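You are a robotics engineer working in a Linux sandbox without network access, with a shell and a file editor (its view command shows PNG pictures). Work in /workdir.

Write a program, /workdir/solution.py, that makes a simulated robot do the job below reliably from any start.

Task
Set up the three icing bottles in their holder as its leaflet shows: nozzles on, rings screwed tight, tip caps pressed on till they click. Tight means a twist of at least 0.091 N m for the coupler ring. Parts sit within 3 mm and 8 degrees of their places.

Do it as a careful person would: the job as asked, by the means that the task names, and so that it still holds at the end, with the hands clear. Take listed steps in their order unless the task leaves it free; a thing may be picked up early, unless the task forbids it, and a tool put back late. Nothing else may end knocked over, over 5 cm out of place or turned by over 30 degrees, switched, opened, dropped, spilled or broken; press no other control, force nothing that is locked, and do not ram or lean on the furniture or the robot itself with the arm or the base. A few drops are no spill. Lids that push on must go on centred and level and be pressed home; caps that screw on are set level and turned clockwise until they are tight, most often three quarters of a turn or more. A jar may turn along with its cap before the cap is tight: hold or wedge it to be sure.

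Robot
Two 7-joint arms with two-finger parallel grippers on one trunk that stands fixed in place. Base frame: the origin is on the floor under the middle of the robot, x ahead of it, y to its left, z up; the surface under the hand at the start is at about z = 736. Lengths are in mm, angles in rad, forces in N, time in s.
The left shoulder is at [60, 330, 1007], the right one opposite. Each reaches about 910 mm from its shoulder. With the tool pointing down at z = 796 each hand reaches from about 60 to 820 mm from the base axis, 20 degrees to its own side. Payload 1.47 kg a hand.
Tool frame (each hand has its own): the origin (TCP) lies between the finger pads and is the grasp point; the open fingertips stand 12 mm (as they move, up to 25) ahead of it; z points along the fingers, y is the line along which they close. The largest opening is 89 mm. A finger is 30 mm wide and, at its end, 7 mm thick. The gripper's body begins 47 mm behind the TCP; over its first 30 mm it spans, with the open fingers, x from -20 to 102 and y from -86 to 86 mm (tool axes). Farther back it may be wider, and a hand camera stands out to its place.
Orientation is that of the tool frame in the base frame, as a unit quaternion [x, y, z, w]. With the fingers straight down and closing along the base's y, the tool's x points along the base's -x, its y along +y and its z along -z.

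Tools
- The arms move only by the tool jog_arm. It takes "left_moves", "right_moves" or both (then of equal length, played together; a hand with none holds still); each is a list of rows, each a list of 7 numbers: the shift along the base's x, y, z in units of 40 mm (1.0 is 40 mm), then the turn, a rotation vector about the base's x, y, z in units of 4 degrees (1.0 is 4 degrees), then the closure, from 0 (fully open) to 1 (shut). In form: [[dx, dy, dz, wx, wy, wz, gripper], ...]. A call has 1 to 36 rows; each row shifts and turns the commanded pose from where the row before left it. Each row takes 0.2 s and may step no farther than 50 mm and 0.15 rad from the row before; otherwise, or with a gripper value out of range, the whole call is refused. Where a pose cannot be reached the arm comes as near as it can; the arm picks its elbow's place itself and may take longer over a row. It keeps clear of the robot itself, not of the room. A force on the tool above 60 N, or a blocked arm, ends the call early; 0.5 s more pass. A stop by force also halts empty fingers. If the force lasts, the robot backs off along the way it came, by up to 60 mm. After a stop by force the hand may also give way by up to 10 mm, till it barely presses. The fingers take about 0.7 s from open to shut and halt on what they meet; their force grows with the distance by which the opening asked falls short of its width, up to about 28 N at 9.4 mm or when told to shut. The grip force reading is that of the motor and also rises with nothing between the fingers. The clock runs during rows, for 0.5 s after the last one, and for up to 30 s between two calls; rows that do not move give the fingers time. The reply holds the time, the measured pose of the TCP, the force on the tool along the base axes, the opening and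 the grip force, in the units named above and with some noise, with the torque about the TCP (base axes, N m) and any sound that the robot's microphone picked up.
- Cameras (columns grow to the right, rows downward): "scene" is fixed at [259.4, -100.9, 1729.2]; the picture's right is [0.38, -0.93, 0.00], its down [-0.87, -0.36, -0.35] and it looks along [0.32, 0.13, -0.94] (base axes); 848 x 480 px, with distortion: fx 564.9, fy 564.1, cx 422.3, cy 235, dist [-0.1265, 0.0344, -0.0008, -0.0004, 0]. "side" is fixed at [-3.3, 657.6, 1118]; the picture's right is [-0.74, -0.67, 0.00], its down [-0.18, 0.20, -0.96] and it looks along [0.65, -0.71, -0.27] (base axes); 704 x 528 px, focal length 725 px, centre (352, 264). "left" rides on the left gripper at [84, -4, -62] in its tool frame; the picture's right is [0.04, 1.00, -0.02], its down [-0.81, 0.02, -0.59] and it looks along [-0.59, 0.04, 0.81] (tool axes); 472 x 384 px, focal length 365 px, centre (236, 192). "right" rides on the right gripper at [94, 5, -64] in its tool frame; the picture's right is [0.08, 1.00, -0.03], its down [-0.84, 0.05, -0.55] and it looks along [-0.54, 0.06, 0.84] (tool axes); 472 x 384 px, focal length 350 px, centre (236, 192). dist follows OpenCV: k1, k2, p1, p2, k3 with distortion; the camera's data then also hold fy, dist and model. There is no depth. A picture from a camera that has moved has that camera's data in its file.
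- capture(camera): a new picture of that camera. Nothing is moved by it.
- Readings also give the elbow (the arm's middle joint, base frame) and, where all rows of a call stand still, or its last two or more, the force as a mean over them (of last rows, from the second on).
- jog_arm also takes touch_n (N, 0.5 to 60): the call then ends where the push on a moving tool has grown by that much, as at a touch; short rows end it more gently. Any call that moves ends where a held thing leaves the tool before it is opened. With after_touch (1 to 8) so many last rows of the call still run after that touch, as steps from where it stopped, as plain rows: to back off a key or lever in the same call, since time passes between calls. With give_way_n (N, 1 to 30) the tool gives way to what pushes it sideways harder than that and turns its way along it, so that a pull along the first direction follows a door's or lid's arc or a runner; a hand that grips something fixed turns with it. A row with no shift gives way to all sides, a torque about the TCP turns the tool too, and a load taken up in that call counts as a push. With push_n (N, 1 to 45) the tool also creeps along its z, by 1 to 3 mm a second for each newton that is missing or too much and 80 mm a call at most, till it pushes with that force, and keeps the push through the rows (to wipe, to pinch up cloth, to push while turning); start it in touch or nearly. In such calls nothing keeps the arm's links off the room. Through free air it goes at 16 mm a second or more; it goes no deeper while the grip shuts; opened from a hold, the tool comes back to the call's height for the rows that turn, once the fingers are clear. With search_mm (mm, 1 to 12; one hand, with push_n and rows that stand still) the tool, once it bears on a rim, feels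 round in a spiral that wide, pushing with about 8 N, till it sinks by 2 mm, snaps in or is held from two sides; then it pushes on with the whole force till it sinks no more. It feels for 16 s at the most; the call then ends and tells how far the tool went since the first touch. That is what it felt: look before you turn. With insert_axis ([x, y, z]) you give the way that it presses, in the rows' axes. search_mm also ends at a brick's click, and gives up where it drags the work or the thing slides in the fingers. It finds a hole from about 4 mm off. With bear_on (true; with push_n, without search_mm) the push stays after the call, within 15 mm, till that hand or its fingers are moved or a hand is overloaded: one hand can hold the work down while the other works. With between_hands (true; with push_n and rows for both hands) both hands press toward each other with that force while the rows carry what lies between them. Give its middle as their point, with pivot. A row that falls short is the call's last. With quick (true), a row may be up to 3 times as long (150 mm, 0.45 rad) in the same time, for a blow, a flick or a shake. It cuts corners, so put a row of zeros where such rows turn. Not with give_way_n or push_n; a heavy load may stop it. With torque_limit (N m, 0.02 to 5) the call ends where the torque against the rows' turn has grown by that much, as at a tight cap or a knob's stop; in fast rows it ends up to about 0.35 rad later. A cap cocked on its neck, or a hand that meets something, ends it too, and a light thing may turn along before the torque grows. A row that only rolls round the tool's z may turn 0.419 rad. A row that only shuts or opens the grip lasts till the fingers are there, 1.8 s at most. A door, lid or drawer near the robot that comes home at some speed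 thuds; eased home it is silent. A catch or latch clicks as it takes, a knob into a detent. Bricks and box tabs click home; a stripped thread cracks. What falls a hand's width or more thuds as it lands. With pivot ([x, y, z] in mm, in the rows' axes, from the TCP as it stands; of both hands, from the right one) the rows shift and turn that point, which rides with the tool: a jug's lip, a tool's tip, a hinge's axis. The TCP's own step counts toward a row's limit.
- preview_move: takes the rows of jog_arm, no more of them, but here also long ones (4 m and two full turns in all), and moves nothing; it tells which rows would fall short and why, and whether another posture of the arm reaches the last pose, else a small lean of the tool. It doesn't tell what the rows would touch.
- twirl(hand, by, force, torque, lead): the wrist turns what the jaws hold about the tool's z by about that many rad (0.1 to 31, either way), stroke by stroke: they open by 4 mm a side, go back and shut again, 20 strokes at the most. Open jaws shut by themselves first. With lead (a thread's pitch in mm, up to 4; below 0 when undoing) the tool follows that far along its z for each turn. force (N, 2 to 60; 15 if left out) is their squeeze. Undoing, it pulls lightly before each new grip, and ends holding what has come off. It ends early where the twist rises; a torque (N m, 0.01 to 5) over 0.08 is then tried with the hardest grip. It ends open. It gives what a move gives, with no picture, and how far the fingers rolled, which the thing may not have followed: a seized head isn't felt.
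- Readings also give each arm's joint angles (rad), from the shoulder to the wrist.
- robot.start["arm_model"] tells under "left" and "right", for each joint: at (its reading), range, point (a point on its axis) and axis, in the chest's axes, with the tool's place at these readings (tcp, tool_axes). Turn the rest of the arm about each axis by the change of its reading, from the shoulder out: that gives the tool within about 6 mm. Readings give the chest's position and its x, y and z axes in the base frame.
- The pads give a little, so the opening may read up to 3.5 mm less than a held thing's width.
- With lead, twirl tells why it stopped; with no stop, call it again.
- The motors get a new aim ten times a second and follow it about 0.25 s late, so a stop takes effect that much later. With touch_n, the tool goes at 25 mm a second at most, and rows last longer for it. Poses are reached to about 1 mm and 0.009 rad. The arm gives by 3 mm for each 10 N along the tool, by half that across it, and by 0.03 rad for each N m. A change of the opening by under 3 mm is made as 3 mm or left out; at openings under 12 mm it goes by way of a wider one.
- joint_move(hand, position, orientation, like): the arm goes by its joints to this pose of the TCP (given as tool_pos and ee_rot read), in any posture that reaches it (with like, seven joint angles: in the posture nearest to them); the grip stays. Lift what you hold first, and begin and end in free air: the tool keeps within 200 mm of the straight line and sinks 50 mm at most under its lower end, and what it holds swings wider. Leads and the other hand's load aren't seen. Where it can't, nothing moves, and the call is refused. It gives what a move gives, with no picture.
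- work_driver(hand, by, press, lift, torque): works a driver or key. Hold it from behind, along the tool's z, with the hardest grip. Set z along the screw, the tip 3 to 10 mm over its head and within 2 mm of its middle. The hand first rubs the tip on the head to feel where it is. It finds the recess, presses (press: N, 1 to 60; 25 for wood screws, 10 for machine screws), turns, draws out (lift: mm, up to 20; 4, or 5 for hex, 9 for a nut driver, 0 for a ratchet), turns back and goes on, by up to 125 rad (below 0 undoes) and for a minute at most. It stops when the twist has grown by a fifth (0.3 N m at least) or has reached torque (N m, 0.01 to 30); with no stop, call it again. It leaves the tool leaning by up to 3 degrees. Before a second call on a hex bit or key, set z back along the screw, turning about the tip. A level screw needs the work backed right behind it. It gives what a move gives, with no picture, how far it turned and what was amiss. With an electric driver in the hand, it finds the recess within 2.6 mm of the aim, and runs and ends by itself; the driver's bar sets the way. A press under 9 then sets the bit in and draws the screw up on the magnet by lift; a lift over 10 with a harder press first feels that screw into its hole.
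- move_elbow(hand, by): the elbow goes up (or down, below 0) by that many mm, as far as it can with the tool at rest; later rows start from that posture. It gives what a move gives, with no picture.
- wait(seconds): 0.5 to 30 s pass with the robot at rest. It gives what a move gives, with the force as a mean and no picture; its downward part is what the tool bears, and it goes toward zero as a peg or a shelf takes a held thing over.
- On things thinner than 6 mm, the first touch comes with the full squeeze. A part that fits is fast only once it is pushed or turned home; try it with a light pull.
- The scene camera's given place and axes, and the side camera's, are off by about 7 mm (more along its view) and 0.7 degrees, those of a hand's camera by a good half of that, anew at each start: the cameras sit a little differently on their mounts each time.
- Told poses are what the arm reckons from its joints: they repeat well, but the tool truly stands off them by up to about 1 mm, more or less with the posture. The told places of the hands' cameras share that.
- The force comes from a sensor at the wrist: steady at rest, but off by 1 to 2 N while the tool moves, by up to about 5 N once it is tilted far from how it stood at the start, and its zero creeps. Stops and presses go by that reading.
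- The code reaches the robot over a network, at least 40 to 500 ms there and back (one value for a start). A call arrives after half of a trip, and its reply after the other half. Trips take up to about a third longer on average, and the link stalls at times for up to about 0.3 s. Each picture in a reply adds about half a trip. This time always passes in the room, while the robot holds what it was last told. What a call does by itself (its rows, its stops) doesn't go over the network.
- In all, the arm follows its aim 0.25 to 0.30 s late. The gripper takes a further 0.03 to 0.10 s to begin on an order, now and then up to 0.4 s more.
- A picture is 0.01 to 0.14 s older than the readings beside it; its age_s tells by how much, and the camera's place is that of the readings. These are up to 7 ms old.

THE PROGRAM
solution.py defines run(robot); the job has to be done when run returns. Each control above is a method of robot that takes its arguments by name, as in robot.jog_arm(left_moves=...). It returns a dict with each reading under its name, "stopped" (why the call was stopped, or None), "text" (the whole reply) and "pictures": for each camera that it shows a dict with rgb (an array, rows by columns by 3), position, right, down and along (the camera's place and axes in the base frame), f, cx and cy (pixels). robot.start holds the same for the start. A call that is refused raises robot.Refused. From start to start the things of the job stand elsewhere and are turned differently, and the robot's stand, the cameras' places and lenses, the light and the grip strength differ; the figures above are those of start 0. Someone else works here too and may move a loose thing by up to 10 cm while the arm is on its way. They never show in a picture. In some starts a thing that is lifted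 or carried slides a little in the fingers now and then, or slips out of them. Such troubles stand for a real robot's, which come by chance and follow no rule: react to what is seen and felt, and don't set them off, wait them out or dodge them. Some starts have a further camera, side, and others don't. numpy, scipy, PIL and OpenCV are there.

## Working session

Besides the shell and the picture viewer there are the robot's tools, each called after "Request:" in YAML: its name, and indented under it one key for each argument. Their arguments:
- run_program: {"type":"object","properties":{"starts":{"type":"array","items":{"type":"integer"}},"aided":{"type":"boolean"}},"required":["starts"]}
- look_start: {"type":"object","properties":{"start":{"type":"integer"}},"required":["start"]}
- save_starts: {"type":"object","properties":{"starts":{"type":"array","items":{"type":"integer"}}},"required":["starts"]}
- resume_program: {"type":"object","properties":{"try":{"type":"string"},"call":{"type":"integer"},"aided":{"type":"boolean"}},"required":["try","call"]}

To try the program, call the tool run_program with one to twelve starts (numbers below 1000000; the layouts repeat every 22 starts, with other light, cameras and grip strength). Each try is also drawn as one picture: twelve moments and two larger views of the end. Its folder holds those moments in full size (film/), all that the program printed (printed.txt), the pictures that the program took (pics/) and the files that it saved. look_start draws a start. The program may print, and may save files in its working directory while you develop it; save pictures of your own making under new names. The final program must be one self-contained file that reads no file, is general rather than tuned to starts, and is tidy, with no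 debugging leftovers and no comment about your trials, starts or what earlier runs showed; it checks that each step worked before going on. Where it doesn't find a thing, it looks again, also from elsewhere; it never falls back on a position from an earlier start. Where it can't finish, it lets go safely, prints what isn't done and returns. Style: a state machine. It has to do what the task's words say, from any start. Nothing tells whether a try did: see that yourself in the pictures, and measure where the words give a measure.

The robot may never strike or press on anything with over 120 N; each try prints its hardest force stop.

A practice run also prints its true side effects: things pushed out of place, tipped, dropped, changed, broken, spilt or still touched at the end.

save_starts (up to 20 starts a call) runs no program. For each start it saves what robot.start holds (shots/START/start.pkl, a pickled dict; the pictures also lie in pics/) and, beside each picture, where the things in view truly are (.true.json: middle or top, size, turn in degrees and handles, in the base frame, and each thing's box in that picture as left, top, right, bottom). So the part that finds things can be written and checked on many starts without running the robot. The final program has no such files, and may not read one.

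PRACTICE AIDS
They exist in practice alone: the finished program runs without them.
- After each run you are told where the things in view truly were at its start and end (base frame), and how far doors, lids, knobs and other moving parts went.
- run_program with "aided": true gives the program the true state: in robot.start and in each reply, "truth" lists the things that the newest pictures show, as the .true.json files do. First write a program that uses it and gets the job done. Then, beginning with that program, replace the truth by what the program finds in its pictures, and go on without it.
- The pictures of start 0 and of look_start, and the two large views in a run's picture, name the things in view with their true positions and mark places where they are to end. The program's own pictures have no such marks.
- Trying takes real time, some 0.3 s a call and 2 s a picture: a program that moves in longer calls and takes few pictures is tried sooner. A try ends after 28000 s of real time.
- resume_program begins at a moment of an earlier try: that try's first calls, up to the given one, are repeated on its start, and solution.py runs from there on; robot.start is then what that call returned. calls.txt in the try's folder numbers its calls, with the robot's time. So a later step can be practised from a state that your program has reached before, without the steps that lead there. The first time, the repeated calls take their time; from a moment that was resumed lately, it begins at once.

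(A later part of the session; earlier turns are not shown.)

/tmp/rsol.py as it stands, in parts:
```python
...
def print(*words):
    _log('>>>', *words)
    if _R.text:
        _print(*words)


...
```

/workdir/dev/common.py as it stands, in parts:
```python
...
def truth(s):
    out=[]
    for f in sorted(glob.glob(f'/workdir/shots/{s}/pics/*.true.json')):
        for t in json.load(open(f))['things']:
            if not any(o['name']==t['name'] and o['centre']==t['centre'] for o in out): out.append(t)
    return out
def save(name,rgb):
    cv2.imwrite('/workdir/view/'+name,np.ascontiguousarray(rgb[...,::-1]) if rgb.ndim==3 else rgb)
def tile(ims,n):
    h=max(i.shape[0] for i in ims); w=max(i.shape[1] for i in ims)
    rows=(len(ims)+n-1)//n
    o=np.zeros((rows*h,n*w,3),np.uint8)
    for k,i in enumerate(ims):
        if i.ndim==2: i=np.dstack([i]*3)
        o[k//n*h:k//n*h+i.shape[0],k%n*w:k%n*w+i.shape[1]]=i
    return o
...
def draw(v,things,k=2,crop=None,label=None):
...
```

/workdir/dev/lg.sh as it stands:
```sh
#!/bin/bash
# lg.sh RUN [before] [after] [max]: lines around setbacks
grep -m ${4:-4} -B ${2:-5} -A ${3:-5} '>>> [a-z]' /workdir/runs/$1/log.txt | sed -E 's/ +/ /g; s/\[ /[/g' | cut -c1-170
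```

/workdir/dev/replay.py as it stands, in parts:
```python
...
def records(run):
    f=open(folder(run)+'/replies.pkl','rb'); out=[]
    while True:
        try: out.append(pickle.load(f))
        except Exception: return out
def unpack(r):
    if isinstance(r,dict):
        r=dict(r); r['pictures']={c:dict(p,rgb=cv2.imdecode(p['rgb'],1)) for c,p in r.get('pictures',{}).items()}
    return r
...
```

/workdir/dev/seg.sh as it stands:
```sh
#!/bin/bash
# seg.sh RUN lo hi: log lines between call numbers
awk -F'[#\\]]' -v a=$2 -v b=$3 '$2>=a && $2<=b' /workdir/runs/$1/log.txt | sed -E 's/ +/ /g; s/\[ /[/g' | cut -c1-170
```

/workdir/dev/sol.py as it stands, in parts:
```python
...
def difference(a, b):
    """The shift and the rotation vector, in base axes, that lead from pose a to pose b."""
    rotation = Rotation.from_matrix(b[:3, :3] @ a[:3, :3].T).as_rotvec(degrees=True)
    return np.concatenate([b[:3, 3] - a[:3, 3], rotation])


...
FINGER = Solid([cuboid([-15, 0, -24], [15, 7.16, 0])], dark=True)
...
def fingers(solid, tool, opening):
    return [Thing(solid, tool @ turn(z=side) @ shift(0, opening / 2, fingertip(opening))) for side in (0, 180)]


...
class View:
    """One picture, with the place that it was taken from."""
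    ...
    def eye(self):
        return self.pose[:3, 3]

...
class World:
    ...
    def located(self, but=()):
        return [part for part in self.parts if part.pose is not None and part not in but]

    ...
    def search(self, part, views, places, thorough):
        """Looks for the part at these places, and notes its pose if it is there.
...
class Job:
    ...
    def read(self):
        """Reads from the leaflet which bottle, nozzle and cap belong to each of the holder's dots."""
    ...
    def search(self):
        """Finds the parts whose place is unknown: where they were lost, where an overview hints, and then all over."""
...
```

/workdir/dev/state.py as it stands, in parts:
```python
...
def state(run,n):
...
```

```bash
cd /workdir/dev; cat src/30_views.py; cat state.py; cat t18.py
```

```text
# ---------------------------------------------------------------------------------------------
# Pictures, and matching shapes to them
# ---------------------------------------------------------------------------------------------

DIRECTIONS = 12
BORDER = 160


@dataclass(eq=False)
class Camera:
    """What has been learnt of a camera: how it sits off its told place, and how it shows the table."""
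    mount: np.ndarray = field(default_factory=lambda: np.eye(4))
    table: np.ndarray = None


class View:
    """One picture, with the place that it was taken from."""

    def __init__(self, camera, picture, tool=None, opening=None):
        self.camera, self.tool, self.opening = camera, tool, opening
        self.focal = picture["f"]
        self.centre = np.array([picture["cx"], picture["cy"]]) - 0.5
        self.told = shift(*picture["position"])
        axes = np.column_stack([picture[name] for name in ("right", "down", "along")])
        self.told[:3, :3] = Rotation.from_matrix(axes).as_matrix()
        rgb = np.asarray(picture["rgb"], np.float32)
        if picture.get("dist") is not None:
            lens, ideal = (np.array([[self.focal, 0, self.centre[0]], [0, fy, self.centre[1]], [0, 0, 1]])
                           for fy in (picture["fy"], self.focal))
            maps = cv2.initUndistortRectifyMap(lens, np.array(picture["dist"]), None, ideal, rgb.shape[1::-1], cv2.CV_32F)
            rgb = cv2.remap(rgb, *maps, cv2.INTER_CUBIC, borderMode=cv2.BORDER_REPLICATE)
        self.image = cv2.GaussianBlur(rgb, (0, 0), 0.7)
        self.screens = [] if tool is None else fingers(FINGER_SHADE, tool, opening)

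    @property
    def pose(self):
        return self.told @ self.camera.mount

    @property
    def eye(self):
        return self.pose[:3, 3]

    def project(self, points):
        local = apply(inv(self.pose), points)
        return local[..., :2] / np.maximum(local[..., 2:], 1) * self.focal + self.centre

    def rays(self, pixels):
        return np.insert((np.asarray(pixels, float) - self.centre) / self.focal, 2, 1, axis=-1) @ self.pose[:3, :3].T

    def onto(self, pixels, height):
        """The points at this height that the pixels show."""
        rays = self.rays(pixels)
        return self.eye + rays * (height - self.eye[2]) / np.minimum(rays[..., 2:], -1e-3)

    def shows(self, points, blockers=(), margin=3):
        pixels = self.project(points)
        shown = ((pixels > margin) & (pixels < np.array(self.image.shape[1::-1]) - 1 - margin)).all(1)
        for blocker in blockers:
            shown[shown] = ~blocker.hides(points[shown], self.eye)
        return shown

    def colours(self, points):
        return sample(self.image, self.project(points))

    def tints(self, points):
        return tint(self.colours(points)) - self.camera.table

    @cached_property
    def slopes(self):
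        """The colour's slopes to the right and downward. Hue counts more than brightness, which shadows change."""
        vivid = 2 * self.image - 1.4 * self.image.mean(2, keepdims=True)
        return np.dstack([cv2.Sobel(vivid, -1, *order, scale=1 / 8) for order in ((1, 0), (0, 1))])

    @cached_property
    def contrast(self):
        """For each pixel, the strength of the colour step and the direction across it."""
        steps = ((self.slopes[..., :3] + 1j * self.slopes[..., 3:]) ** 2).sum(2)
        return np.sqrt(np.abs(steps)), np.angle(steps) / 2

    @cached_property
    def grain(self):
        return float(np.median(self.contrast[0]))

    def certainty(self, strength):
        """How surely a colour step of this strength is an edge, from 0 to 1."""
        return np.clip((strength - 2 * self.grain - 0.5) / (2 * self.grain + 3), 0, 1)

    @cached_property
    def edges(self):
        """For each direction, a map of how near an edge of that direction is. The maps have a border."""
        strength, angle = self.contrast
        pixels = np.dstack(np.indices(strength.shape)[::-1])
        across = np.dstack([np.cos(angle), np.sin(angle)])
        crest = (strength >= sample(strength, pixels + across)) & (strength >= sample(strength, pixels - across))
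        thin = self.certainty(strength) * crest
        maps = []
        for k in range(DIRECTIONS):
            near = (thin * np.clip(6 * np.cos(angle - k * np.pi / DIRECTIONS) ** 2 - 4.6, 0, 1)).astype(np.float32)
            for fading, shape in ((0.9, cv2.MORPH_CROSS), (0.6, cv2.MORPH_RECT), (0.4, cv2.MORPH_CROSS)):
                near = np.maximum(near, fading * cv2.dilate(near, cv2.getStructuringElement(shape, (3, 3))))
            maps.append(np.pad(near * 255, BORDER).astype(np.uint8))
        return np.array(maps)

    @cached_property
    def roundness(self):
        """A map of where edges of all directions lie close together, as they do around a small thing."""
        maps = [cv2.boxFilter(edges[BORDER:-BORDER, BORDER:-BORDER], cv2.CV_32F, (self.window,) * 2) for edges in self.edges]
        return np.sort(maps, axis=0)[:DIRECTIONS * 2 // 3].mean(0) / 255

    @property
    def window(self):
        return 19 if self.tool is None else 39

    @cached_property
    def background(self):
        """Each pixel's tint, and how likely the table or wood is to have it."""
        tints = tint(self.image) - self.camera.table
        return tints, np.exp(-TABLE_SHADE.misfit(tints) / 2) + np.exp(-WOOD_SHADE.misfit(tints) / 2) + 0.02

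    def share(self, shade):
        """A map of how much of each pixel's neighbourhood has this shade."""
        tints, background = self.background
        likely = np.exp(-shade.misfit(tints) / 2)
        return cv2.GaussianBlur((likely / (likely + background)).astype(np.float32), (0, 0), self.window / 6)

    def lines(self, thing, blockers=None):
        """A thing's edge points, how their pixels move across the edge when they move, and their darker side."""
        solid, frame, pose = thing.solid, thing.frame, self.pose
        index = solid.outline(apply(inv(frame), self.eye))
        if blockers is not None:
            index = index[self.shows(apply(frame, solid.points[index]), blockers)]
        points = apply(frame, solid.points[index])
        across = np.cross(self.eye - points, solid.tangents[index] @ frame[:3, :3].T)
        depth = (points - self.eye) @ pose[:3, 2]
        rates = across * (self.focal / (depth * norm(across @ pose[:3, :2], axis=1) + 1e-9))[:, None]
        return points, rates, np.sign((rates @ frame[:3, :3] * solid.darkening[index]).sum(1))

    def outermost(self, thing, points):
        """Which edge points have nothing of the thing behind them."""
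        return ~thing.hides(2 * points - self.eye, self.eye)

    def measure(self, thing, reach, blockers):
        """The visible lines, with how many pixels off each point an edge lies and how sure that edge is."""
        points, rates, darker = self.lines(thing, blockers)
        if not len(points):
            return points, rates, darker, np.zeros(0), np.zeros(0)
        across = unit(rates @ self.pose[:3, :2])[:, None]
        offsets = np.arange(-np.ceil(reach) - 1, np.ceil(reach) + 1.5)
        slopes = sample(self.slopes, self.project(points)[:, None] + across * offsets[:, None])
        step = slopes[..., :3] * across[..., :1] + slopes[..., 3:] * across[..., 1:]
        strength = norm(step, axis=2)
        sure = self.certainty(strength) * np.clip(6 * (strength / (norm(slopes, axis=2) + 1e-6)) ** 2 - 4.2, 0, 1)
        sure *= step.sum(2) * darker[:, None] <= 0
        before, here, after = strength[:, :-2], strength[:, 1:-1], strength[:, 2:]
        sure = sure[:, 1:-1] * ((here > before) & (here >= after))
        off = offsets[1:-1] + np.clip((after - before) / np.maximum(4 * here - 2 * (before + after), 1e-6), -0.5, 0.5)
        best = np.arange(len(points)), (sure * np.sqrt(here) * np.exp(-(off / reach) ** 2)).argmax(1)
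        return points, rates, darker, off[best], sure[best]

    def agreement(self, thing, blockers):
        """For each visible line point: how well it lies on an edge, and whether it is of a hollow or the outer outline."""
        points, rates, darker, off, sure = self.measure(thing, 2, self.screens + list(blockers))
        closeness = np.exp(-0.5 * off ** 2 / (0.8 ** 2 + (0.3 * norm(rates, axis=1)) ** 2))
        return sure * closeness, darker != 0, self.outermost(thing, points)


def tint(rgb):
    """Brightness, redness and blueness, on a scale on which a colour cast is a plain offset."""
    logs = np.log(np.maximum(rgb, 0) + 8)
    return np.stack([logs.mean(-1), logs[..., 0] - logs[..., 1], logs[..., 2] - logs[..., 1]], axis=-1)


def sample(image, pixels):
    """The picture's values at fractional pixels."""
    count = pixels.size // 2
    rows = np.zeros((count // 256 + 1, 256, 2), np.float32)
    rows.ravel()[:pixels.size] = pixels.ravel()
    values = cv2.remap(image, rows, None, cv2.INTER_LINEAR, borderMode=cv2.BORDER_REPLICATE)
    return values.reshape(rows.size // 2, -1)[:count].reshape(pixels.shape[:-1] + image.shape[2:])


def scan(thing, views, shifts, samples=70):
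    """How well the pictures' edges agree with the thing, for each of many small shifts."""
    total = np.zeros(len(shifts))
    for view in views:
        points, rates, _ = view.lines(thing, view.screens)
        if len(points) < 20:
            continue
        some = np.linspace(0, len(points) - 1, samples).astype(int)
        direction = np.round(bearing((rates[some] @ view.pose[:3, :2]).T) / 180 * DIRECTIONS).astype(int) % DIRECTIONS
        _, rows, columns = view.edges.shape
        index = np.round(view.project(points[some]) + BORDER).astype(int) @ [1, columns] + direction * rows * columns
        moves = np.round(view.project(thing.middle + shifts) - view.project(thing.middle))
        moves = np.clip(moves, -BORDER, BORDER).astype(int) @ [1, columns]
        total += view.edges.ravel()[moves[:, None] + index].mean(1)
    return total / 255 / len(views)


def freedom(place=(0, 0, 0), angle=(0, 0, 0), axes=np.eye(3), growth=(), mount=(0, 0)):
    """The ways in which a fit may change a thing's pose and size and the camera's mount, each by its likely amount."""
    ways = np.zeros((12 + len(growth), 15))
    ways[:3, :3], ways[3:6, 3:6] = (axes * place).T, (axes * angle).T
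    ways[6:12, 9:] = np.diag(np.repeat(mount, 3))
    ways[12:, 6:9] = np.reshape(growth, (-1, 3))
    return ways[ways.any(1)]


def fit(thing, views, ways, reaches=(4, 3, 2, 1.5), blockers=()):
    """The thing, changed in the given ways until its lines lie on the pictures' edges."""
    amounts = np.zeros(len(ways))
    calibrating = ways[:, 9:].any()
    for reach in reaches:
        rows, errors, weights = [], [], []
        for view in views:
            bodies = [(thing, view.screens + list(blockers))]
            if calibrating and view.tool is not None:
                bodies += [(finger, []) for finger in fingers(FINGER, view.tool, view.opening)]
            for body, others in bodies:
                points, rates, _, off, sure = view.measure(body, reach, others)
                axes, camera = body.pose[:3, :3], view.pose[:3, :3]
                own = np.hstack([rates, np.radians(np.cross(points - body.middle, rates)),
                                 (rates @ axes) * ((points - body.foot) @ axes)])
                mount = np.hstack([rates @ camera, np.radians(np.cross(points - view.eye, rates)) @ camera])
                rows.append(np.hstack([own * (body is thing), -mount]) @ ways.T)
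                errors.append(off)
                weights.append(sure)
        rows, errors, weights = np.vstack(rows), np.concatenate(errors), np.concatenate(weights)
        change = np.zeros(len(ways))
        for spread in reach * np.array([1, 0.5, 0.3, 0.3]):
            trusted = rows.T * weights / (1 + ((errors - rows @ change) / spread) ** 2) ** 2 / reach ** 2
            change = np.linalg.solve(trusted @ rows + np.eye(len(ways)), trusted @ errors - amounts)
        amounts += change
        step = change @ ways
        thing = replace(thing, pose=moved(thing.pose, step[:6], thing.middle), size=thing.size * (1 + step[6:9]))
        if calibrating:
            views[0].camera.mount = views[0].camera.mount @ shift(*step[9:12]) @ turn(*step[12:])
    return thing


def support(thing, views, blockers=(), hidden=0.5):
    """The share of the thing's outline and hollows that lies on edges. What is hidden counts so much against it."""
    found = wanted = 0
    for view in views:
        points, _, darker = view.lines(thing)
        wanted += hidden * ((darker != 0) | view.outermost(thing, points)).sum()
        agreement, hollow, outer = view.agreement(thing, blockers)
        wanted += (1 - hidden) * (hollow | outer).sum()
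        found += agreement[hollow | outer].sum()
    return found / max(wanted, 1)


def evidence(thing, views, blockers):
    """Like the support, but fair between poses that show more or fewer inner lines."""
    agreement, _, outer = np.hstack([view.agreement(thing, blockers) for view in views])
    return (agreement - 0.3 * (1 - outer)).sum() / max(outer.sum(), 1)


"""state(run, n): the job's world and hands at a call, as objects of the current source (cached)."""
from replay import *; from common import *
import sol,os
def state(run,n):
    f=f'/workdir/dev/cache/state_{run}_{n}.pkl'
    if not os.path.exists(f):
        m=replay(run,n,own=True,quiet=True); sys.modules['sol']=sol; J=m._JOB; W=J.world; ix=lambda p:W.parts.index(p)
        v=W.chart.view
        d=dict(holder=(W.holder.pose,W.holder.size),leaflet=W.leaflet.pose,boards=[(b.pose,b.size) for b in W.boards],clutter=W.clutter,og=W.open_ground,
          chart={k:x for k,x in W.chart.__dict__.items() if k!='view'},view={k:x for k,x in v.__dict__.items() if k in('tool','opening','focal','centre','told','image')},cam=(v.camera.mount,v.camera.table),
          parts=[(p.kind.name,p.colour,p.pose,p.size) for p in W.parts],sockets=[(s.number,[ix(p) for p in s.stack],int(s.stage),{k.name:c for k,c in s.colours.items()}) for s in J.sockets],
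          socket=J.socket and J.socket.number,hands=[(h.reading,h.closure,h.mishaps,h.camera.mount,h.camera.table) for h in J.hands],hand=J.hands.index(J.hand),
          plan=J.plan and (J.hands.index(J.plan.hand),ix(J.plan.part),J.plan.lean,J.plan.hold,J.plan.stopover))
        pickle.dump(d,open(f,'wb'))
    d=pickle.load(open(f,'rb')); r=Robot.__new__(Robot); r.start=unpack(pickle.load(open(folder(run)+'/replies.pkl','rb'))[2]); J=sol.Job(r)
    W=J.world=sol.World(sol.Thing(sol.HOLDER,*d['holder']),sol.Thing(sol.LEAFLET,d['leaflet'])); K={k.name:k for k in sol.STACK}
    W.boards=[sol.Thing(sol.BOARD,*b) for b in d['boards']]; W.clutter,W.open_ground=d['clutter'],d['og']
    W.chart=sol.TableMap.__new__(sol.TableMap); W.chart.__dict__.update(d['chart']); v=W.chart.view=sol.View.__new__(sol.View); v.__dict__.update(d['view']); v.camera=sol.Camera(*d['cam']); v.screens=[]
    W.parts=[sol.Part(K[k].solids[c],p,s,K[k],c) for k,c,p,s in d['parts']]
    J.sockets=[sol.Socket(k,{K[a]:b for a,b in col.items()},[W.parts[i] for i in st],sol.Stage(sg)) for k,st,sg,col in d['sockets']]
    J.socket=None if d['socket'] is None else J.sockets[d['socket']]
    for h,(h.reading,h.closure,h.mishaps,h.camera.mount,h.camera.table) in zip(J.hands,d['hands']): pass
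    J.hand=J.hands[d['hand']]; J.planner=sol.Planner(J.hands,W)
    if d['plan']: h,p,*rest=d['plan']; J.plan=sol.Plan(0,J.hands[h],W.parts[p],*rest)
    return J
from state import *; from sol import *; import time
J=state('016_start11',398); W=J.world; part=[p for p in W.parts if str(p)=='gold nozzle'][0]
R=[r for r in records('016_start11') if not isinstance(r[2],str)]
def view(n):
    h=J.hands[0]; h.reading=R[n-1][2]; return View(h.camera,unpack(R[n][2])['pictures']['left'],h.tool,h.opening)
for ns in((403,406),(424,427)):
    V=[view(n) for n in ns]; part.pose=None
    P=W.likely_places(part,V,np.array([380,107,W.table]),220); print(P)
    for p in P[:1]:
      for tilts in ((0,),(102,),(150,),(180,)):
        s,f=W.examine(part,V,p,tilts); print(tilts,s,f and (f.middle,f.tilt,W.colour_misfits(f,V,[])))
    pts=apply(f.frame,f.solid.skins[0])
    for v in V: sh=pts[v.shows(pts,[f])]; print(np.percentile(v.tints(.85*sh+.15*sh.mean(0)),(25,50,75),axis=0).ravel())
```

```bash
cd /workdir/dev; cat lcommon.py loads.py replay.py common.py | cut -c1-240; ls cache | head -40 | tr '\n' ' '; du -sh cache ../runs; df -h /workdir | tail -1
```

```text
from common import *; import sol; from sol import *
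def cases(pattern='*'):
    for f in sorted(glob.glob(f'/workdir/dev/cache/loads_{pattern}.pkl')):
        for c in pickle.load(open(f,'rb')):
            v=View.__new__(View); v.__dict__.update(c['view']); v.image=c['image'].astype(np.float32); v.camera=Camera(c['mount'],c['table'])
            v.screens=fingers(FINGER_SHADE,v.tool,v.opening)
            K={k.name:k for k in STACK}[c['kind']]
            yield c,v,Part(K.solids[c['colour']],c['pose'],c['size'],K,c['colour'])
"""Caches the find_load calls of runs: (view parts, load, truth)."""
from replay import *; import pickle
for run in sys.argv[1:]:
    m=replay(run,own=True,quiet=True); out=[]
    for n,name,a,k,r,T in m.CALLS:
        if name=='find_load':
            load,v=a
            out.append(dict(run=run,n=n,kind=load.kind.name,colour=load.colour,pose=load.pose,size=load.size,truth=T,found=r[1].pose,score=r[0],
              view={k:x for k,x in v.__dict__.items() if k in('tool','opening','focal','centre','told')},image=v.image.astype(np.float16),mount=v.camera.mount,table=v.camera.table))
    pickle.dump(out,open(f'cache/loads_{run}.pkl','wb')); print(run,len(out))
"""python3 replay.py RUN [own]: replays a recorded try with the current source (or its own solution.py)."""
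import pickle,sys,glob,types,cv2,numpy as np
class End(BaseException): pass
def folder(run): return glob.glob(f'/workdir/runs/{run}')[0]
def records(run):
    f=open(folder(run)+'/replies.pkl','rb'); out=[]
    while True:
        try: out.append(pickle.load(f))
        except Exception: return out
def unpack(r):
    if isinstance(r,dict):
        r=dict(r); r['pictures']={c:dict(p,rgb=cv2.imdecode(p['rgb'],1)) for c,p in r.get('pictures',{}).items()}
    return r
class Robot:
    class Refused(Exception): pass
    def __init__(s,run,until=10**9): s.R=records(run); s.start=unpack(s.R[0][2]); s.k=0; s.until=until
    def __getattr__(s,name):
        def call(**a):
            s.k+=1
            if s.k>=len(s.R) or s.k>s.until: raise End('end of record')
            n,b,r=s.R[s.k]
            if n!=name or set(a)!=set(b): raise End(f'diverged at {s.k}: {name} {list(a)} vs {n} {list(b)}')
            if isinstance(r,str): raise s.Refused(r)
            return unpack(r)
        return call
def module(run=None):
    src=open(folder(run)+'/solution.py').read() if run else open('/workdir/dev/sol.py').read()+open('/workdir/dev/debug.py').read()
    open('/tmp/rsol.py','w').write(src); m=types.ModuleType('sol'); sys.modules['sol']=m
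    exec(compile(src,'/tmp/rsol.py','exec'),m.__dict__); return m
def replay(run,until=10**9,own=False,quiet=False):
    import io,contextlib
    m=module(run if own else None); r=Robot(run,until)
    try:
        with contextlib.redirect_stdout(io.StringIO() if quiet else sys.stdout): m.run(r,save=False)
    except End as e:
        print(e); tb=e.__traceback__; m.frames={}
        while tb: m.frames[tb.tb_frame.f_code.co_name]=tb.tb_frame.f_locals; tb=tb.tb_next
    return m
if __name__=='__main__': replay(sys.argv[1],own=len(sys.argv)>2)
import pickle, json, glob, numpy as np, cv2
def load(s):
    return pickle.load(open(f'/workdir/shots/{s}/start.pkl','rb'))
def truth(s):
    out=[]
    for f in sorted(glob.glob(f'/workdir/shots/{s}/pics/*.true.json')):
        for t in json.load(open(f))['things']:
            if not any(o['name']==t['name'] and o['centre']==t['centre'] for o in out): out.append(t)
    return out
def save(name,rgb):
    cv2.imwrite('/workdir/view/'+name,np.ascontiguousarray(rgb[...,::-1]) if rgb.ndim==3 else rgb)
def tile(ims,n):
    h=max(i.shape[0] for i in ims); w=max(i.shape[1] for i in ims)
    rows=(len(ims)+n-1)//n
    o=np.zeros((rows*h,n*w,3),np.uint8)
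    for k,i in enumerate(ims):
        if i.ndim==2: i=np.dstack([i]*3)
        o[k//n*h:k//n*h+i.shape[0],k%n*w:k%n*w+i.shape[1]]=i
    return o
np.set_printoptions(precision=2, suppress=True, linewidth=200)
STARTS=(2,4,6,8,9,10,11,15,18,19,21,26)
def shots(s):
    import sol
    from scipy.spatial.transform import Rotation
    S=pickle.load(open(f'/workdir/runs/008_start{s}/shots.pkl' if isinstance(s,int) else f'/workdir/runs/{s}/shots.pkl','rb'))
    cams={c:sol.Camera() for c in('scene','left','right','side')}; V=[]; T=[]
    for c,r,l in S:
        for t in r.get('truth',[]):
            if not any(o['name']==t['name'] and np.abs(np.subtract(o['centre'],t['centre'])).max()<4 for o in T): T.append(t)
        if c=='start': V.append(None); continue
        if c in('scene','side'): V.append(sol.View(cams[c],r['pictures'][c])); continue
        tool=sol.shift(*l[c+'_tool_pos']); tool[:3,:3]=Rotation.from_quat(l[c+'_ee_rot']).as_matrix()
        V.append(sol.View(cams[c],r['pictures'][c],tool,l[c+'_opening']))
    return V,T
def draw(v,things,k=2,crop=None,label=None):
    im=cv2.resize(np.clip(v.image,0,255).astype(np.uint8),None,fx=k,fy=k,interpolation=cv2.INTER_CUBIC)
    for t in things:
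        P,_,_=v.lines(t,[] if t.solid is __import__('sol').FINGER else v.screens)
        for q in v.project(P): cv2.circle(im,tuple(np.round((q+.5)*k-.5).astype(int)),0 if k<3 else 1,(255,255,0),-1)
    if crop is not None:
        c,r=crop; q=np.round(v.project(np.array(c,float))*k).astype(int); r=int(r*k); im=cv2.getRectSubPix(im,(2*r,2*r),(float(q[0])-.5,float(q[1])-.5))
    if label: cv2.putText(im,label,(2,12),0,.45,(255,255,255),1)
    return im
009_start0.pkl 010_start1.pkl 010_start11.pkl 010_start18.pkl 010_start2.pkl 010_start21.pkl 010_start26.pkl 010_start3.pkl 010_start8.pkl loads_015_start11.pkl loads_015_start18.pkl state_015_start11_321.pkl state_015_start18_168.pkl state_016_start11_308.pkl state_016_start11_349.pkl state_016_start11_385.pkl state_016_start11_398.pkl 189M	cache
2.2G	../runs
/dev/vda        252G  4.0G   78G   5% /
```

```bash
cd /workdir/dev; ./lg.sh 017_start33 40 3 1 | cut -c1-130; cat ../runs/017_start33/printed.txt
```

```text
[49 #27] holder err [-0.1 -0.3 -0.3] tilt 0/0 0.915
[49 #27] READ
[58 #30] SEARCH
[74 #39] stereo [609.9 -239.3 747.8]
[74 #39] found blue cap 0.89 err [0.2 -1.5 -0.3] tilt 0/0 
[74 #39] found green cap 0.87 err [0. -1.8 -0.6] tilt 0/0 
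[74 #39] found pink cap 0.87 err [-0.2 -1.4 0.5] tilt 0/0 
[74 #39] found white ring 0.82 err [0.4 -2.1 -0.4] tilt 0/0 
[74 #39] found white ring 0.84 err [0.6 -1.7 0.3] tilt 0/0 
[74 #39] found white ring 0.79 err [-0. -0.7 0.1] tilt 0/0 
[74 #39] found black nozzle 0.78 err [0.1 -2.3 -0.5] tilt 0/0 
[74 #39] found gold nozzle 0.64 err [-0.5 -1.3 0.3] tilt 102/102 doubtful
[94 #47] stereo [689.9 435.7 747.8]
[94 #47] found blue bottle 0.93 err [-0. 0.5 0.8] tilt 0/0 
[94 #47] found pink bottle 0.92 err [-1. 0.8 0.3] tilt 90/90 doubtful
[111 #54] stereo [459.9 330.7 747.8]
[111 #54] found green bottle 0.88 err [0.2 0.1 -0.2] tilt 0/0 
[126 #62] stereo [599.9 -119.3 747.8]
[142 #71] stereo [514.9 105.7 747.8]
[157 #80] stereo [629.9 -244.3 747.8]
[171 #86] stereo [599.9 -119.3 747.8]
[192 #95] stereo [514.9 105.7 747.8]
[210 #104] stereo [400. -550. 747.8]
[220 #110] stereo [400. -330. 747.8]
[230 #116] stereo [400. -110. 747.8]
[242 #124] stereo [400. 110. 747.8]
[252 #130] stereo [400. 330. 747.8]
[261 #136] stereo [400. 550. 747.8]
[275 #144] stereo [600. -550. 747.8]
[287 #150] stereo [600. -330. 747.8]
[298 #156] stereo [600. -110. 747.8]
[315 #165] stereo [600. 110. 747.8]
[328 #171] stereo [600. 330. 747.8]
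[341 #177] stereo [600. 550. 747.8]
[355 #185] stereo [800. -550. 747.8]
[365 #191] stereo [800. -330. 747.8]
[376 #197] stereo [800. -110. 747.8]
[396 #207] stereo [800. 110. 747.8]
[408 #213] stereo [800. 330. 747.8]
[420 #219] stereo [800. 550. 747.8]
[420 #219] >>> search: the silver nozzle was not found
[420 #219] search cpu 64
[420 #219] STUDY
[435 #228] found pink bottle 0.85 err [-0.3 0.7 0.4] tilt 90/90 doubtful
search: the silver nozzle was not found
Not done: the green bottle has no nozzle.
```

```bash
cd /workdir/dev; python3 slides.py '017_*' | cut -c1-200 | head -30; ./lg.sh 017_start20 16 2 3
```

```text
017_start12 | 24 | 3 | #86 pink icing bottle [-1.5 -0.8  2.6] tilt 1 open 40.8->40.8 | #88 pink icing bottle [-1.8 -0.7  3.3] tilt 0 open 40.8->40.8 | #125 green icing bottle [ 2.9  3.  44. ] tilt 5 o
017_start13 | 28 | 2 | #163 writing nozzle [-0.5 -0.3 -2. ] tilt 2 open 17.6->17.2 | #370 green tip cap [ 0.3 -0.7 -2.2] tilt 1 open 20.4->20.0
017_start14 | 22 | 2 | #386 green tip cap [ 1.3 -0.1 20.4] tilt 0 open 0.0->0.0 | #392 green tip cap [ 3.  -1.7 19.9] tilt 0 open 0.0->0.0
017_start16 | 22 | 3 | #122 blue icing bottle [ 8.5  1.5 45.8] tilt 2 open 40.9->22.4 | #213 writing nozzle [-0.1 -1.6 -2.1] tilt 0 open 16.8->16.5 | #215 writing nozzle [-0.  -0.4 -2.3] tilt 0 open 1
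017_start17 | 21 | 0
017_start20 | 23 | 0
017_start33 | 19 | 6 | #368 green icing bottle [-0.4  0.5  3.8] tilt 0 open 38.3->38.3 | #370 green icing bottle [0.4 0.8 3.8] tilt 1 open 38.3->38.3 | #411 pink icing bottle [-1.1  0.5  5.1] tilt 3 o
017_start7 | 24 | 2 | #102 pink icing bottle [ 1.5  0.  -1.7] tilt 0 open 40.0->40.0 | #104 pink icing bottle [ 2.3  0.4 -0.5] tilt 1 open 40.0->40.0
[160 #93] CHECK
[160 #94] track blue bottle 0.83 by [0.5 -0.1 0. 0.3 -0.6 -0. ] err [0.5 0.9 -1.5] tilt 1/0
[160 #94] TAKE pink bottle left lean 24 cost 37 socket 2 
[165 #97] track pink bottle 0.96 by [0.4 -0.5 -0. 0. -0. -0.2] err [0. 0.1 -1.5] tilt 0/0
[171 #99] track pink bottle 0.95 by [0.2 0.2 -0. -0. 0. -0.1] err [0.2 0.3 -1.5] tilt 0/0
[177 #103] PUT_ON
[180 #107] load 0.60 by [0.5 -0.4 -0. 0.1 -0. -0.1] err [0.2 0.6 -2.2] tilt 0/0 open 43.5
[180 #107] track base 0.88 by [0.7 -0.2 -0. 0. 0. 0. ] err [-0.5 0.1 -1.1] tilt 0/0
[183 #109] load 0.67 by [0.3 0.7 0. -0.2 0.1 0. ] err [0.8 0.7 -1.5] tilt 0/0 open 43.5
[183 #109] track base 0.80 by [0.6 -0.4 -0.1 0. 0. 0.1] err [0.2 -0.3 -1.1] tilt 0/0
[187 #110] touch 4 left [-0.1 0.7 -11.6] F [0.3 -0.8 -0.3]
[191 #113] CHECK
[191 #114] track pink bottle 0.90 by [0.2 -0.5 0. -0.1 -0.2 -0.1] err [-0.3 0.5 -1.5] tilt 0/0
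[191 #114] TAKE black nozzle right lean 12 cost 9 socket 2 
[204 #121] track black nozzle 0.93 by [0.1 -0.9 -0.1 0. 0. -0. ] err [0.1 -0.8 1.1] tilt 0/0
[208 #123] track black nozzle 0.03 by [2. 1.4 -0. -0. 0. 0. ] err [13.2 -50.4 1.1] tilt 0/0
[208 #123] >>> take: the black nozzle is not where it was
[208 #123] RECOVER
[210 #124] SEARCH
--
[228 #136] track black nozzle 0.88 by [0.5 0.1 -0.1 0. -0. 0. ] err [0.8 -0.3 1.5] tilt 0/0
[233 #138] track black nozzle 0.77 by [0.6 -0. -0.1 -0. 0. 0. ] err [1.4 -0.3 1.3] tilt 0/0
[238 #142] PUT_ON
[244 #146] load 0.89 by [-0.3 0.1 -0. 0.1 -0.7 0. ] err [0.9 -0.3 1.2] tilt 1/0 open 18.0
[244 #146] track pink bottle 0.93 by [-0.6 -1.6 0.1 0. 0. 0.1] err [-0.8 -0.6 -1.5] tilt 0/0
[246 #148] load 0.91 by [-0.2 -0. -0. 0.1 -0.6 0. ] err [1.2 0.4 2.1] tilt 1/1 open 18.0
[246 #148] track pink bottle 0.87 by [-0.3 -0.1 0.1 0. 0. 0.2] err [-1.1 -0.7 -1.4] tilt 0/0
[249 #149] touch 4 left [0.4 -0.2 -15.3] F [0.8 -0.1 1.1]
[251 #151] touch 4 left [-0.5 0.5 -15.2] F [1.1 -0.4 0.9]
[253 #153] touch 4 left [-1.2 -1. -15.2] F [0.4 0.5 1.4]
[256 #155] touch 4 left [-0.3 0. -15. ] F [0.6 -0.6 0.5]
[259 #157] touch 4 left [-0.3 -0.4 -15.7] F [1.1 0.1 1.3]
[261 #159] touch 4 left [-0.4 -0.8 -15. ] F [0.2 0.3 1.1]
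[264 #161] touch 4 left [-0.9 -0.5 -15.6] F [0.9 -0.6 1.3]
[266 #163] touch 4 left [-0.7 -0.5 -15.7] F [0.7 0.5 1.4]
[269 #165] touch 4 left [0.2 0.4 -15. ] F [0.7 0.3 0.7]
[270 #166] >>> put_on: the black nozzle did not go into its seat (+3 mm)
[270 #166] RECOVER
[271 #167] PUT_ON
--
[323 #206] track silver nozzle 0.83 by [1.4 0.3 -0.1 0. 0. -0. ] err [0. 0.1 1.4] tilt 0/0
[327 #208] track silver nozzle 0.76 by [0.4 -0.1 -0.1 -0. -0. 0. ] err [0.5 0.1 1.3] tilt 0/0
[332 #212] PUT_ON
[336 #216] load 0.87 by [-0.1 0.1 -0. -0. -0.5 -0. ] err [0. 0.1 1.5] tilt 0/0 open 18.0
[336 #216] track green bottle 0.87 by [-1.4 -1.6 0.2 0. 0. -0.3] err [-1. -0.3 -1.4] tilt 0/0
[339 #218] load 0.75 by [-0.6 0. -1.5 -0. -2.4 -0. ] err [0.8 0. 1.8] tilt 3/0 open 18.0
[339 #218] track green bottle 0.91 by [-0.6 -0.2 0.1 0. 0. -0.2] err [-1.6 -0.5 -1.4] tilt 0/0
[342 #219] touch 4 left [-0.6 -0.3 -16.1] F [0.3 0. 1.1]
[344 #221] touch 4 left [-0.8 0.5 -16.2] F [0.7 0. 1.2]
[347 #223] touch 4 left [-1.1 -0.2 -16.5] F [0.5 0.8 1.3]
[349 #225] touch 4 left [-0.1 0.2 -16. ] F [0.5 0.1 0.9]
[352 #227] touch 4 left [-0.5 -0.2 -16.5] F [0.8 0.2 1.5]
[354 #229] touch 4 left [0.2 -0.9 -15.9] F [0.1 0.3 1.6]
[357 #231] touch 4 left [-0.5 1.1 -16.3] F [1.1 -0.4 1. ]
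[359 #233] touch 4 left [-0.5 -0.3 -16.6] F [0.7 0.3 1.3]
[362 #235] touch 4 left [-0.3 -0.4 -15.8] F [-0.3 -0.4 0.5]
[363 #236] >>> put_on: the silver nozzle did not go into its seat (+4 mm)
[363 #236] RECOVER
[364 #237] PUT_ON
```

```bash
cd /workdir/dev; ./seg.sh 017_start20 0 62 | cut -c1-110; for r in ../runs/01[5-7]*; do echo -n "$(basename $r) "; grep -m1 'holder err' $r/log.txt | cut -d']' -f2-; done; python3 - <<'E'
import glob,re,numpy as np
for f in sorted(glob.glob('/workdir/runs/01[4-7]*/log.txt')):
    L=open(f).read().splitlines(); out={}; kind=None; st=None; last=None
    for l in L:
        m=re.search(r'\] ([A-Z_]+)( \w+ (\w+))?',l)
        if m and m.group(1) not in('F','M'):
            if st=='PUT_ON' and last is not None and m.group(1)=='CHECK': out.setdefault(kind,[]).append(round(last,1))
            st=m.group(1); last=None
            if st=='TAKE': kind=m.group(3)
        m=re.search(r'touch 4 left \[(.*?)\]',l)
        if m and st=='PUT_ON': last=-float(m.group(1).split()[2])-12
    print(f.split('/')[3],*[f'{k[0]}{v}' for k,v in out.items()])
E
```

```text
[0 #0] OVERVIEW
[7 #3] CALIBRATE
[27 #15] track base 0.43 by [5.1 7.1 7.2 0. 0. 0.9] err [2.7 2.1 -0.3] tilt 0/0
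[45 #28] holder err [-0.3 -0.5 -1. ] tilt 0/0 1.039
[45 #28] READ
[55 #34] SEARCH
[71 #43] stereo [688.7 214. 757.9]
[71 #43] found blue bottle 0.84 err [-0.4 0.2 -1. ] tilt 0/0 
[71 #43] found green bottle 0.89 err [-0.9 0.1 -1.1] tilt 0/0 
[71 #43] found pink bottle 0.85 err [-0.4 0.5 -1.5] tilt 0/0 
[90 #51] stereo [648.7 -266. 757.9]
[90 #51] found blue cap 0.78 err [-0.4 -0.1 0.5] tilt 0/0 
[90 #51] found green cap 0.74 err [0.1 -1.3 1.5] tilt 0/0 
[90 #51] found pink cap 0.85 err [0.4 -0.4 1.1] tilt 0/0 
[90 #51] found white ring 0.87 err [0.7 -0.3 1.9] tilt 0/0 
[90 #51] found white ring 0.85 err [-0.3 -0.2 2.2] tilt 0/0 
[90 #51] found white ring 0.85 err [0.2 -0. 2.3] tilt 0/0 
[90 #51] found black nozzle 0.78 err [0. 0. 1.2] tilt 0/0 
[90 #51] found gold nozzle 0.73 err [-0.9 0.9 1. ] tilt 0/0 
[90 #51] found silver nozzle 0.93 err [-1.4 -0.2 1.6] tilt 0/0 
[90 #51] search cpu 13
[90 #51] TAKE green bottle left lean 12 cost 12 socket 1 
[103 #57] track green bottle 0.87 by [0.3 0.2 0. -0. -0. -0.2] err [-0.6 0.3 -1. ] tilt 0/0
[108 #59] track green bottle 0.84 by [0.2 -0.3 -0. 0. 0. -0.1] err [-0.4 0. -1.1] tilt 0/0
015_start11    holder err [-0.9  0.   0.3] tilt 0/0 0.913
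015_start18    holder err [-0.6 -0.7 -0. ] tilt 0/0 0.99
016_start11    holder err [-0.9 -0.2  0.3] tilt 0/0 0.913
016_start18    holder err [-0.5 -0.6 -0.2] tilt 0/0 0.991
016_start21    holder err [-0.5  0.   0.2] tilt 0/0 1.021
016_start5    holder err [-0.4  1.1 -1.3] tilt 0/0 0.997
017_start12    holder err [-0.1  0.4 -0.9] tilt 0/0 0.98
017_start13    holder err [ 0.3 -0.3 -0.7] tilt 0/0 1.008
017_start14    holder err [-0.  -1.  -0.3] tilt 0/0 1.048
017_start16    holder err [-0.1 -0.3 -1.4] tilt 0/0 0.972
017_start17    holder err [-0.5 -0.5 -0.5] tilt 0/0 0.939
017_start20    holder err [-0.3 -0.5 -1. ] tilt 0/0 1.039
017_start33    holder err [-0.1 -0.3 -0.3] tilt 0/0 0.915
017_start7    holder err [-0.1 -0.1  0.4] tilt 0/0 0.951
015_start11 b[-2.4, -1.7, -3.0] n[0.0, 0.3, -0.1] r[-1.8, -1.4, -0.3] c[-1.9, -1.5, -0.4]
015_start18 b[-0.8, -2.1, -1.1] n[-0.7, 0.3] r[-1.6, -2.8] c[-0.6, 0.8]
016_start11 b[1.2, 0.6, 1.3] n[-0.4, 0.3] r[-0.1, -0.9] c[0.2, 0.0]
016_start18 b[0.0, 0.5, 1.0] n[-0.2, -0.5, -0.7] r[-1.4, -1.3, -1.7] c[0.9, 0.1, 0.1]
016_start21 b[0.2, 0.1, 0.5] n[0.2, 0.5, -1.7] r[-2.9, -0.8, -0.4] c[0.2, 1.0, 0.5]
016_start5 b[2.4, 1.0, 1.0] n[0.7, -0.1, 2.1] r[0.0, 0.3, 0.8] c[0.1, 1.3, 0.7]
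017_start12 b[2.0, 0.9, 0.5] n[-0.4, 0.4, -1.9] r[-0.6, -1.4, -1.8] c[0.1]
017_start13 b[1.2, 1.1, -0.1] n[-0.3, 0.1, -0.6] r[1.2, 1.4, 1.3] c[0.7, -0.2, 1.4]
017_start14 b[4.3, 2.0, 2.2] n[-3.5, -3.7, -3.2] r[-4.5, -4.6, 2.0] c[-3.1, -2.9, -3.9]
017_start16 b[2.4, 2.4, 1.8] n[0.7, 0.4, 0.5] r[-0.7, 0.0, -0.7] c[0.6, 0.6, 0.6]
017_start17 b[1.8, 1.6, 1.7] n[-0.3, 1.5, 1.0] r[-0.7, -1.0, -0.8] c[0.4, 0.1, 0.8]
017_start20 b[-0.7, -0.1, -0.4] n[2.7, 0.9, 1.3] r[2.1, 2.2, 2.2] c[1.8, 2.3, 2.6]
017_start33 b[0.5, 1.2, 2.5] n[0.5, -0.9] r[-0.9, -0.6] c[1.0, 1.2]
017_start7 b[1.3, 2.8, 1.2] n[0.1, -0.6, 0.0] r[0.6, 0.6, -0.5] c[-0.4, -0.2, 0.8]
```

```bash
cd /workdir/dev; ./seg.sh 017_start14 0 62 | grep found | cut -c1-110; grep -n "BOARD" src/20_solids.py; python3 - <<'E'
from common import *
for s in (14,20,0,5,11,12,13,16,33,7,18):
    T=truth(s); h=[t for t in T if t['name']=='bottle holder'][0]; tb=h['centre'][2]-h['size'][2]/2
    print(s,h['size'],round(tb,1),[(t['name'],t['size'],t.get('centre')) for t in T if 'board' in t['name'] or 'tray' in t['name']],[round(t['centre'][2]-t['size'][2]/2-tb,1) for t in T if t['name'].endswith(('ring','cap','nozzle'))])
E
grep -E "load|track (white|.*nozzle|.*cap)" ../runs/017_start14/log.txt | sed -E 's/ +/ /g; s/\[ /[/g' | cut -c1-120 | sed -n 7,24p
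```

```text
[70 #40] found blue cap 0.72 err [-0.4 -2.1 -1.4] tilt 0/0 
[70 #40] found green cap 0.70 err [-0.2 -2.1 -2.2] tilt 0/0 
[70 #40] found pink cap 0.81 err [0.5 -2. -1.2] tilt 0/0 
[70 #40] found white ring 0.76 err [-0.7 -2.9 -2.7] tilt 0/0 
[70 #40] found white ring 0.74 err [0.2 -1.8 -1.8] tilt 0/0 
[70 #40] found white ring 0.77 err [-0.1 -2.6 -2.5] tilt 0/0 
[70 #40] found black nozzle 0.72 err [-0.1 -1.7 -2.8] tilt 0/0 
[70 #40] found gold nozzle 0.78 err [-0.1 -1.6 -3. ] tilt 0/0 
[92 #48] found blue bottle 0.63 err [0.6 -1.3 2.1] tilt 1/0 
[92 #48] found pink bottle 0.66 err [2.3 1.6 2.1] tilt 0/0 
[108 #54] found green bottle 0.66 err [0.4 0.3 1.8] tilt 1/0 
133:BOARD_HEIGHT = 8.0
134:BOARD = Solid([cuboid([-100, -100, 0], [100, 100, BOARD_HEIGHT])], spacing=2.5)
14 [265.0, 91.0, 36.0] 733.0 [('nozzle board', [187.0, 197.0, 8.0], [669.0, -229.0, 737.0])] [8.0, 0.0, 8.0, 8.0, 7.5, 8.0, 7.5, 8.0, 7.5]
20 [266.0, 92.0, 36.0] 744.0 [('nozzle board', [192.0, 202.0, 8.0], [664.0, -276.0, 748.0])] [8.0, 8.0, 8.0, 8.0, 8.5, 8.0, 8.5, 8.0, 8.5]
0 [256.0, 88.0, 35.0] 735.5 [('nozzle board', [195.0, 205.0, 9.0], [607.0, -235.0, 740.0]), ('bottle board', [161.0, 241.0, 8.0], [613.0, 250.0, 740.0])] [9.0, 9.0, 9.0, 9.0, 9.5, 9.0, 9.5, 9.0, 9.5]
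5 [255.0, 88.0, 35.0] 730.5 [('nozzle board', [185.0, 195.0, 8.0], [639.0, -255.0, 734.0]), ('bottle board', [174.0, 259.0, 8.0], [637.0, 295.0, 735.0])] [0.0, 7.0, 7.0, 0.0, 7.5, 8.0, 7.5, 8.0, 0.5]
11 [234.0, 81.0, 32.0] 733.0 [('bottle board', [165.0, 227.0, 8.0], [623.0, 333.0, 738.0]), ('nozzle board', [181.0, 191.0, 8.0], [597.0, -164.0, 737.0])] [-8.0, 0.0, 8.0, 1.0, 8.5, 8.0, 8.5, 8.0, 0.5]
12 [251.0, 86.0, 34.0] 741.0 [('nozzle board', [179.0, 188.0, 8.0], [643.0, -257.0, 745.0]), ('bottle board', [166.0, 243.0, 9.0], [722.0, 296.0, 745.0])] [0.0, 8.0, 8.0, 7.5, 0.0, 7.5, 0.0, 7.5, 8.0]
13 [259.0, 89.0, 35.0] 749.5 [('nozzle board', [193.0, 203.0, 9.0], [657.0, -255.0, 753.0]), ('bottle board', [172.0, 245.0, 8.0], [764.0, 263.0, 753.0])] [8.0, 8.0, 8.0, 7.5, 8.0, 7.5, 8.0, 7.5, 8.0]
16 [248.0, 85.0, 34.0] 730.0 [('nozzle board', [205.0, 216.0, 8.0], [601.0, -293.0, 734.0]), ('bottle board', [168.0, 232.0, 8.0], [578.0, 222.0, 734.0])] [8.0, 8.0, 8.0, 8.5, 8.0, 8.5, 8.0, 8.5, 8.0]
33 [234.0, 81.0, 32.0] 733.0 [('nozzle board', [181.0, 191.0, 8.0], [597.0, -164.0, 737.0]), ('bottle board', [165.0, 227.0, 8.0], [623.0, 333.0, 738.0])] [-8.0, 0.0, 8.0, 1.0, 8.5, 8.0, 8.5, 8.0, 0.5]
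7 [244.0, 84.0, 33.0] 738.5 [('nozzle board', [201.0, 212.0, 9.0], [734.0, -217.0, 743.0])] [9.0, 9.0, 1.0, 0.0, 0.5, 9.0, 8.5, 9.0, 8.5]
18 [254.0, 87.0, 35.0] 739.5 [('nozzle board', [186.0, 195.0, 8.0], [618.0, -236.0, 743.0]), ('bottle board', [168.0, 236.0, 9.0], [625.0, 267.0, 744.0])] [-9.0, 8.0, 0.0, 8.0, 0.5, 8.0, 7.5, 8.0, 7.5]
[262 #145] track gold nozzle 0.68 by [0.3 0.1 -0.1 0. 0. 0. ] err [0.2 -1.5 -3. ] tilt 0/0
[266 #147] track gold nozzle 0.69 by [-0.1 -0.2 -0. 0. -0. 0. ] err [0.1 -1.7 -3.1] tilt 0/0
[276 #155] load 0.77 by [-0.2 0.1 -0. -0.1 -0.3 -0. ] err [-0.1 -1.2 -2.6] tilt 1/1 open 18.0
[279 #157] load 0.79 by [-0.3 -0.3 -0. -0. -0.4 -0. ] err [-0.6 -1.8 -3.1] tilt 0/1 open 18.0
[286 #162] track gold nozzle 0.38 by [0.4 -0.2 -0. -0.4 -0.1 -0. ] err [0.7 -1.6 0.7] tilt 0/0
[290 #165] track silver nozzle 0.88 by [1.2 0.5 -0.1 -0. 0. -0. ] err [-0.2 -1.3 -2.3] tilt 0/0
[294 #167] track silver nozzle 0.75 by [-0.4 0.4 -0. -0. -0. -0. ] err [-0.6 -0.9 -2.4] tilt 0/0
[304 #175] load 0.83 by [-0.5 -0.1 -0. -0.1 -0.4 0. ] err [-0.6 -1.9 -2. ] tilt 0/0 open 18.0
[307 #177] load 0.85 by [0.4 -0. 0.7 -0. -0.4 0. ] err [-0.4 -1.4 -1.8] tilt 1/1 open 18.0
[314 #182] track silver nozzle 0.78 by [0.1 0.1 -0.1 -0.5 0.5 -0. ] err [1.7 -1.4 0.6] tilt 1/0
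[319 #186] track black nozzle 0.85 by [-0.3 -0.3 -0. 0. -0. 0. ] err [-0.4 -2. -2.9] tilt 0/0
[324 #188] track black nozzle 0.86 by [-0.4 0.5 -0.1 0. -0. 0. ] err [-0.8 -1.4 -3. ] tilt 0/0
[334 #196] load 0.90 by [-0.2 -0.1 -0. 0.1 -0.3 -0. ] err [-0.3 -1.4 -2.7] tilt 0/0 open 18.0
[336 #198] load 0.85 by [-0.3 0.2 -0. 0.1 -0.4 -0. ] err [-0.5 -1.1 -1.8] tilt 1/0 open 18.0
[343 #203] track black nozzle 0.80 by [0.4 0.2 -0.4 -0.9 3.4 0.3] err [2. -0.6 0.2] tilt 3/0
[358 #207] track white ring 0.88 by [-0.1 0.4 -0. 0. 0. 0. ] err [0.1 -1.4 -1.9] tilt 0/0
[362 #209] track white ring 0.90 by [0.1 0.7 -0.1 0. -0. -0. ] err [0.2 -0.7 -1.9] tilt 0/0
[372 #217] load 0.73 by [-0.2 0.1 -0. -0. -0. -0. ] err [0.6 -1.2 -1.6] tilt 0/0 open 32.5
```

```bash
cd /workdir/dev; cat >> state.py <<'E'
def viewer(J,run):
    R=[r for r in records(run) if not isinstance(r[2],str)]
    def view(n):
        c=R[n][1]['camera']
        if c=='scene': return sol.View(J.world.chart.view.camera,unpack(R[n][2])['pictures'][c])
        h=J.hands[c=='right']; k=n
        while 'time_s' not in R[k][2] or c+'_tool_pos' not in R[k][2]: k-=1
        h.reading=R[k][2]; v=sol.View(h.camera,unpack(R[n][2])['pictures'][c],h.tool,h.opening); v.truth=R[n][2].get('truth'); return v
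    view.shots=[(n,r[1]['camera']) for n,r in enumerate(R) if r[0]=='capture']
    return view
E
cat > t19.py <<'E'
from state import *; from sol import *
J=state('017_start14',56); W=J.world; view=viewer(J,'017_start14')
print([s for s in view.shots if s[0]<57]); print([(b.foot,b.size) for b in W.boards])
for h in J.hands: print(difference(np.eye(4),h.camera.mount))
V=[view(n) for n,c in view.shots if n<57 and c!='scene']
save('a.png',tile([draw(v,[W.holder]+W.located()+fingers(FINGER,v.tool,v.opening),1) for v in V[:6]+V[7:13]],3))
E
python3 t19.py
```

```text
end of record
[(3, 'scene'), (7, 'right'), (11, 'right'), (15, 'right'), (20, 'left'), (24, 'left'), (27, 'left'), (30, 'left'), (34, 'scene'), (37, 'right'), (40, 'right'), (45, 'left'), (48, 'left'), (51, 'left'), (54, 'left')]
[(array([ 668. , -230.6,  732.4]), array([0.9, 1. , 1. ])), (array([729.6, 254. , 732.4]), array([0.9, 1.1, 1. ]))]
[ 2.3 -0.1  7.5  0.2  0.2  0.5]
[ 2.5  1.6  2.9 -0.1  0.2  0.2]
```

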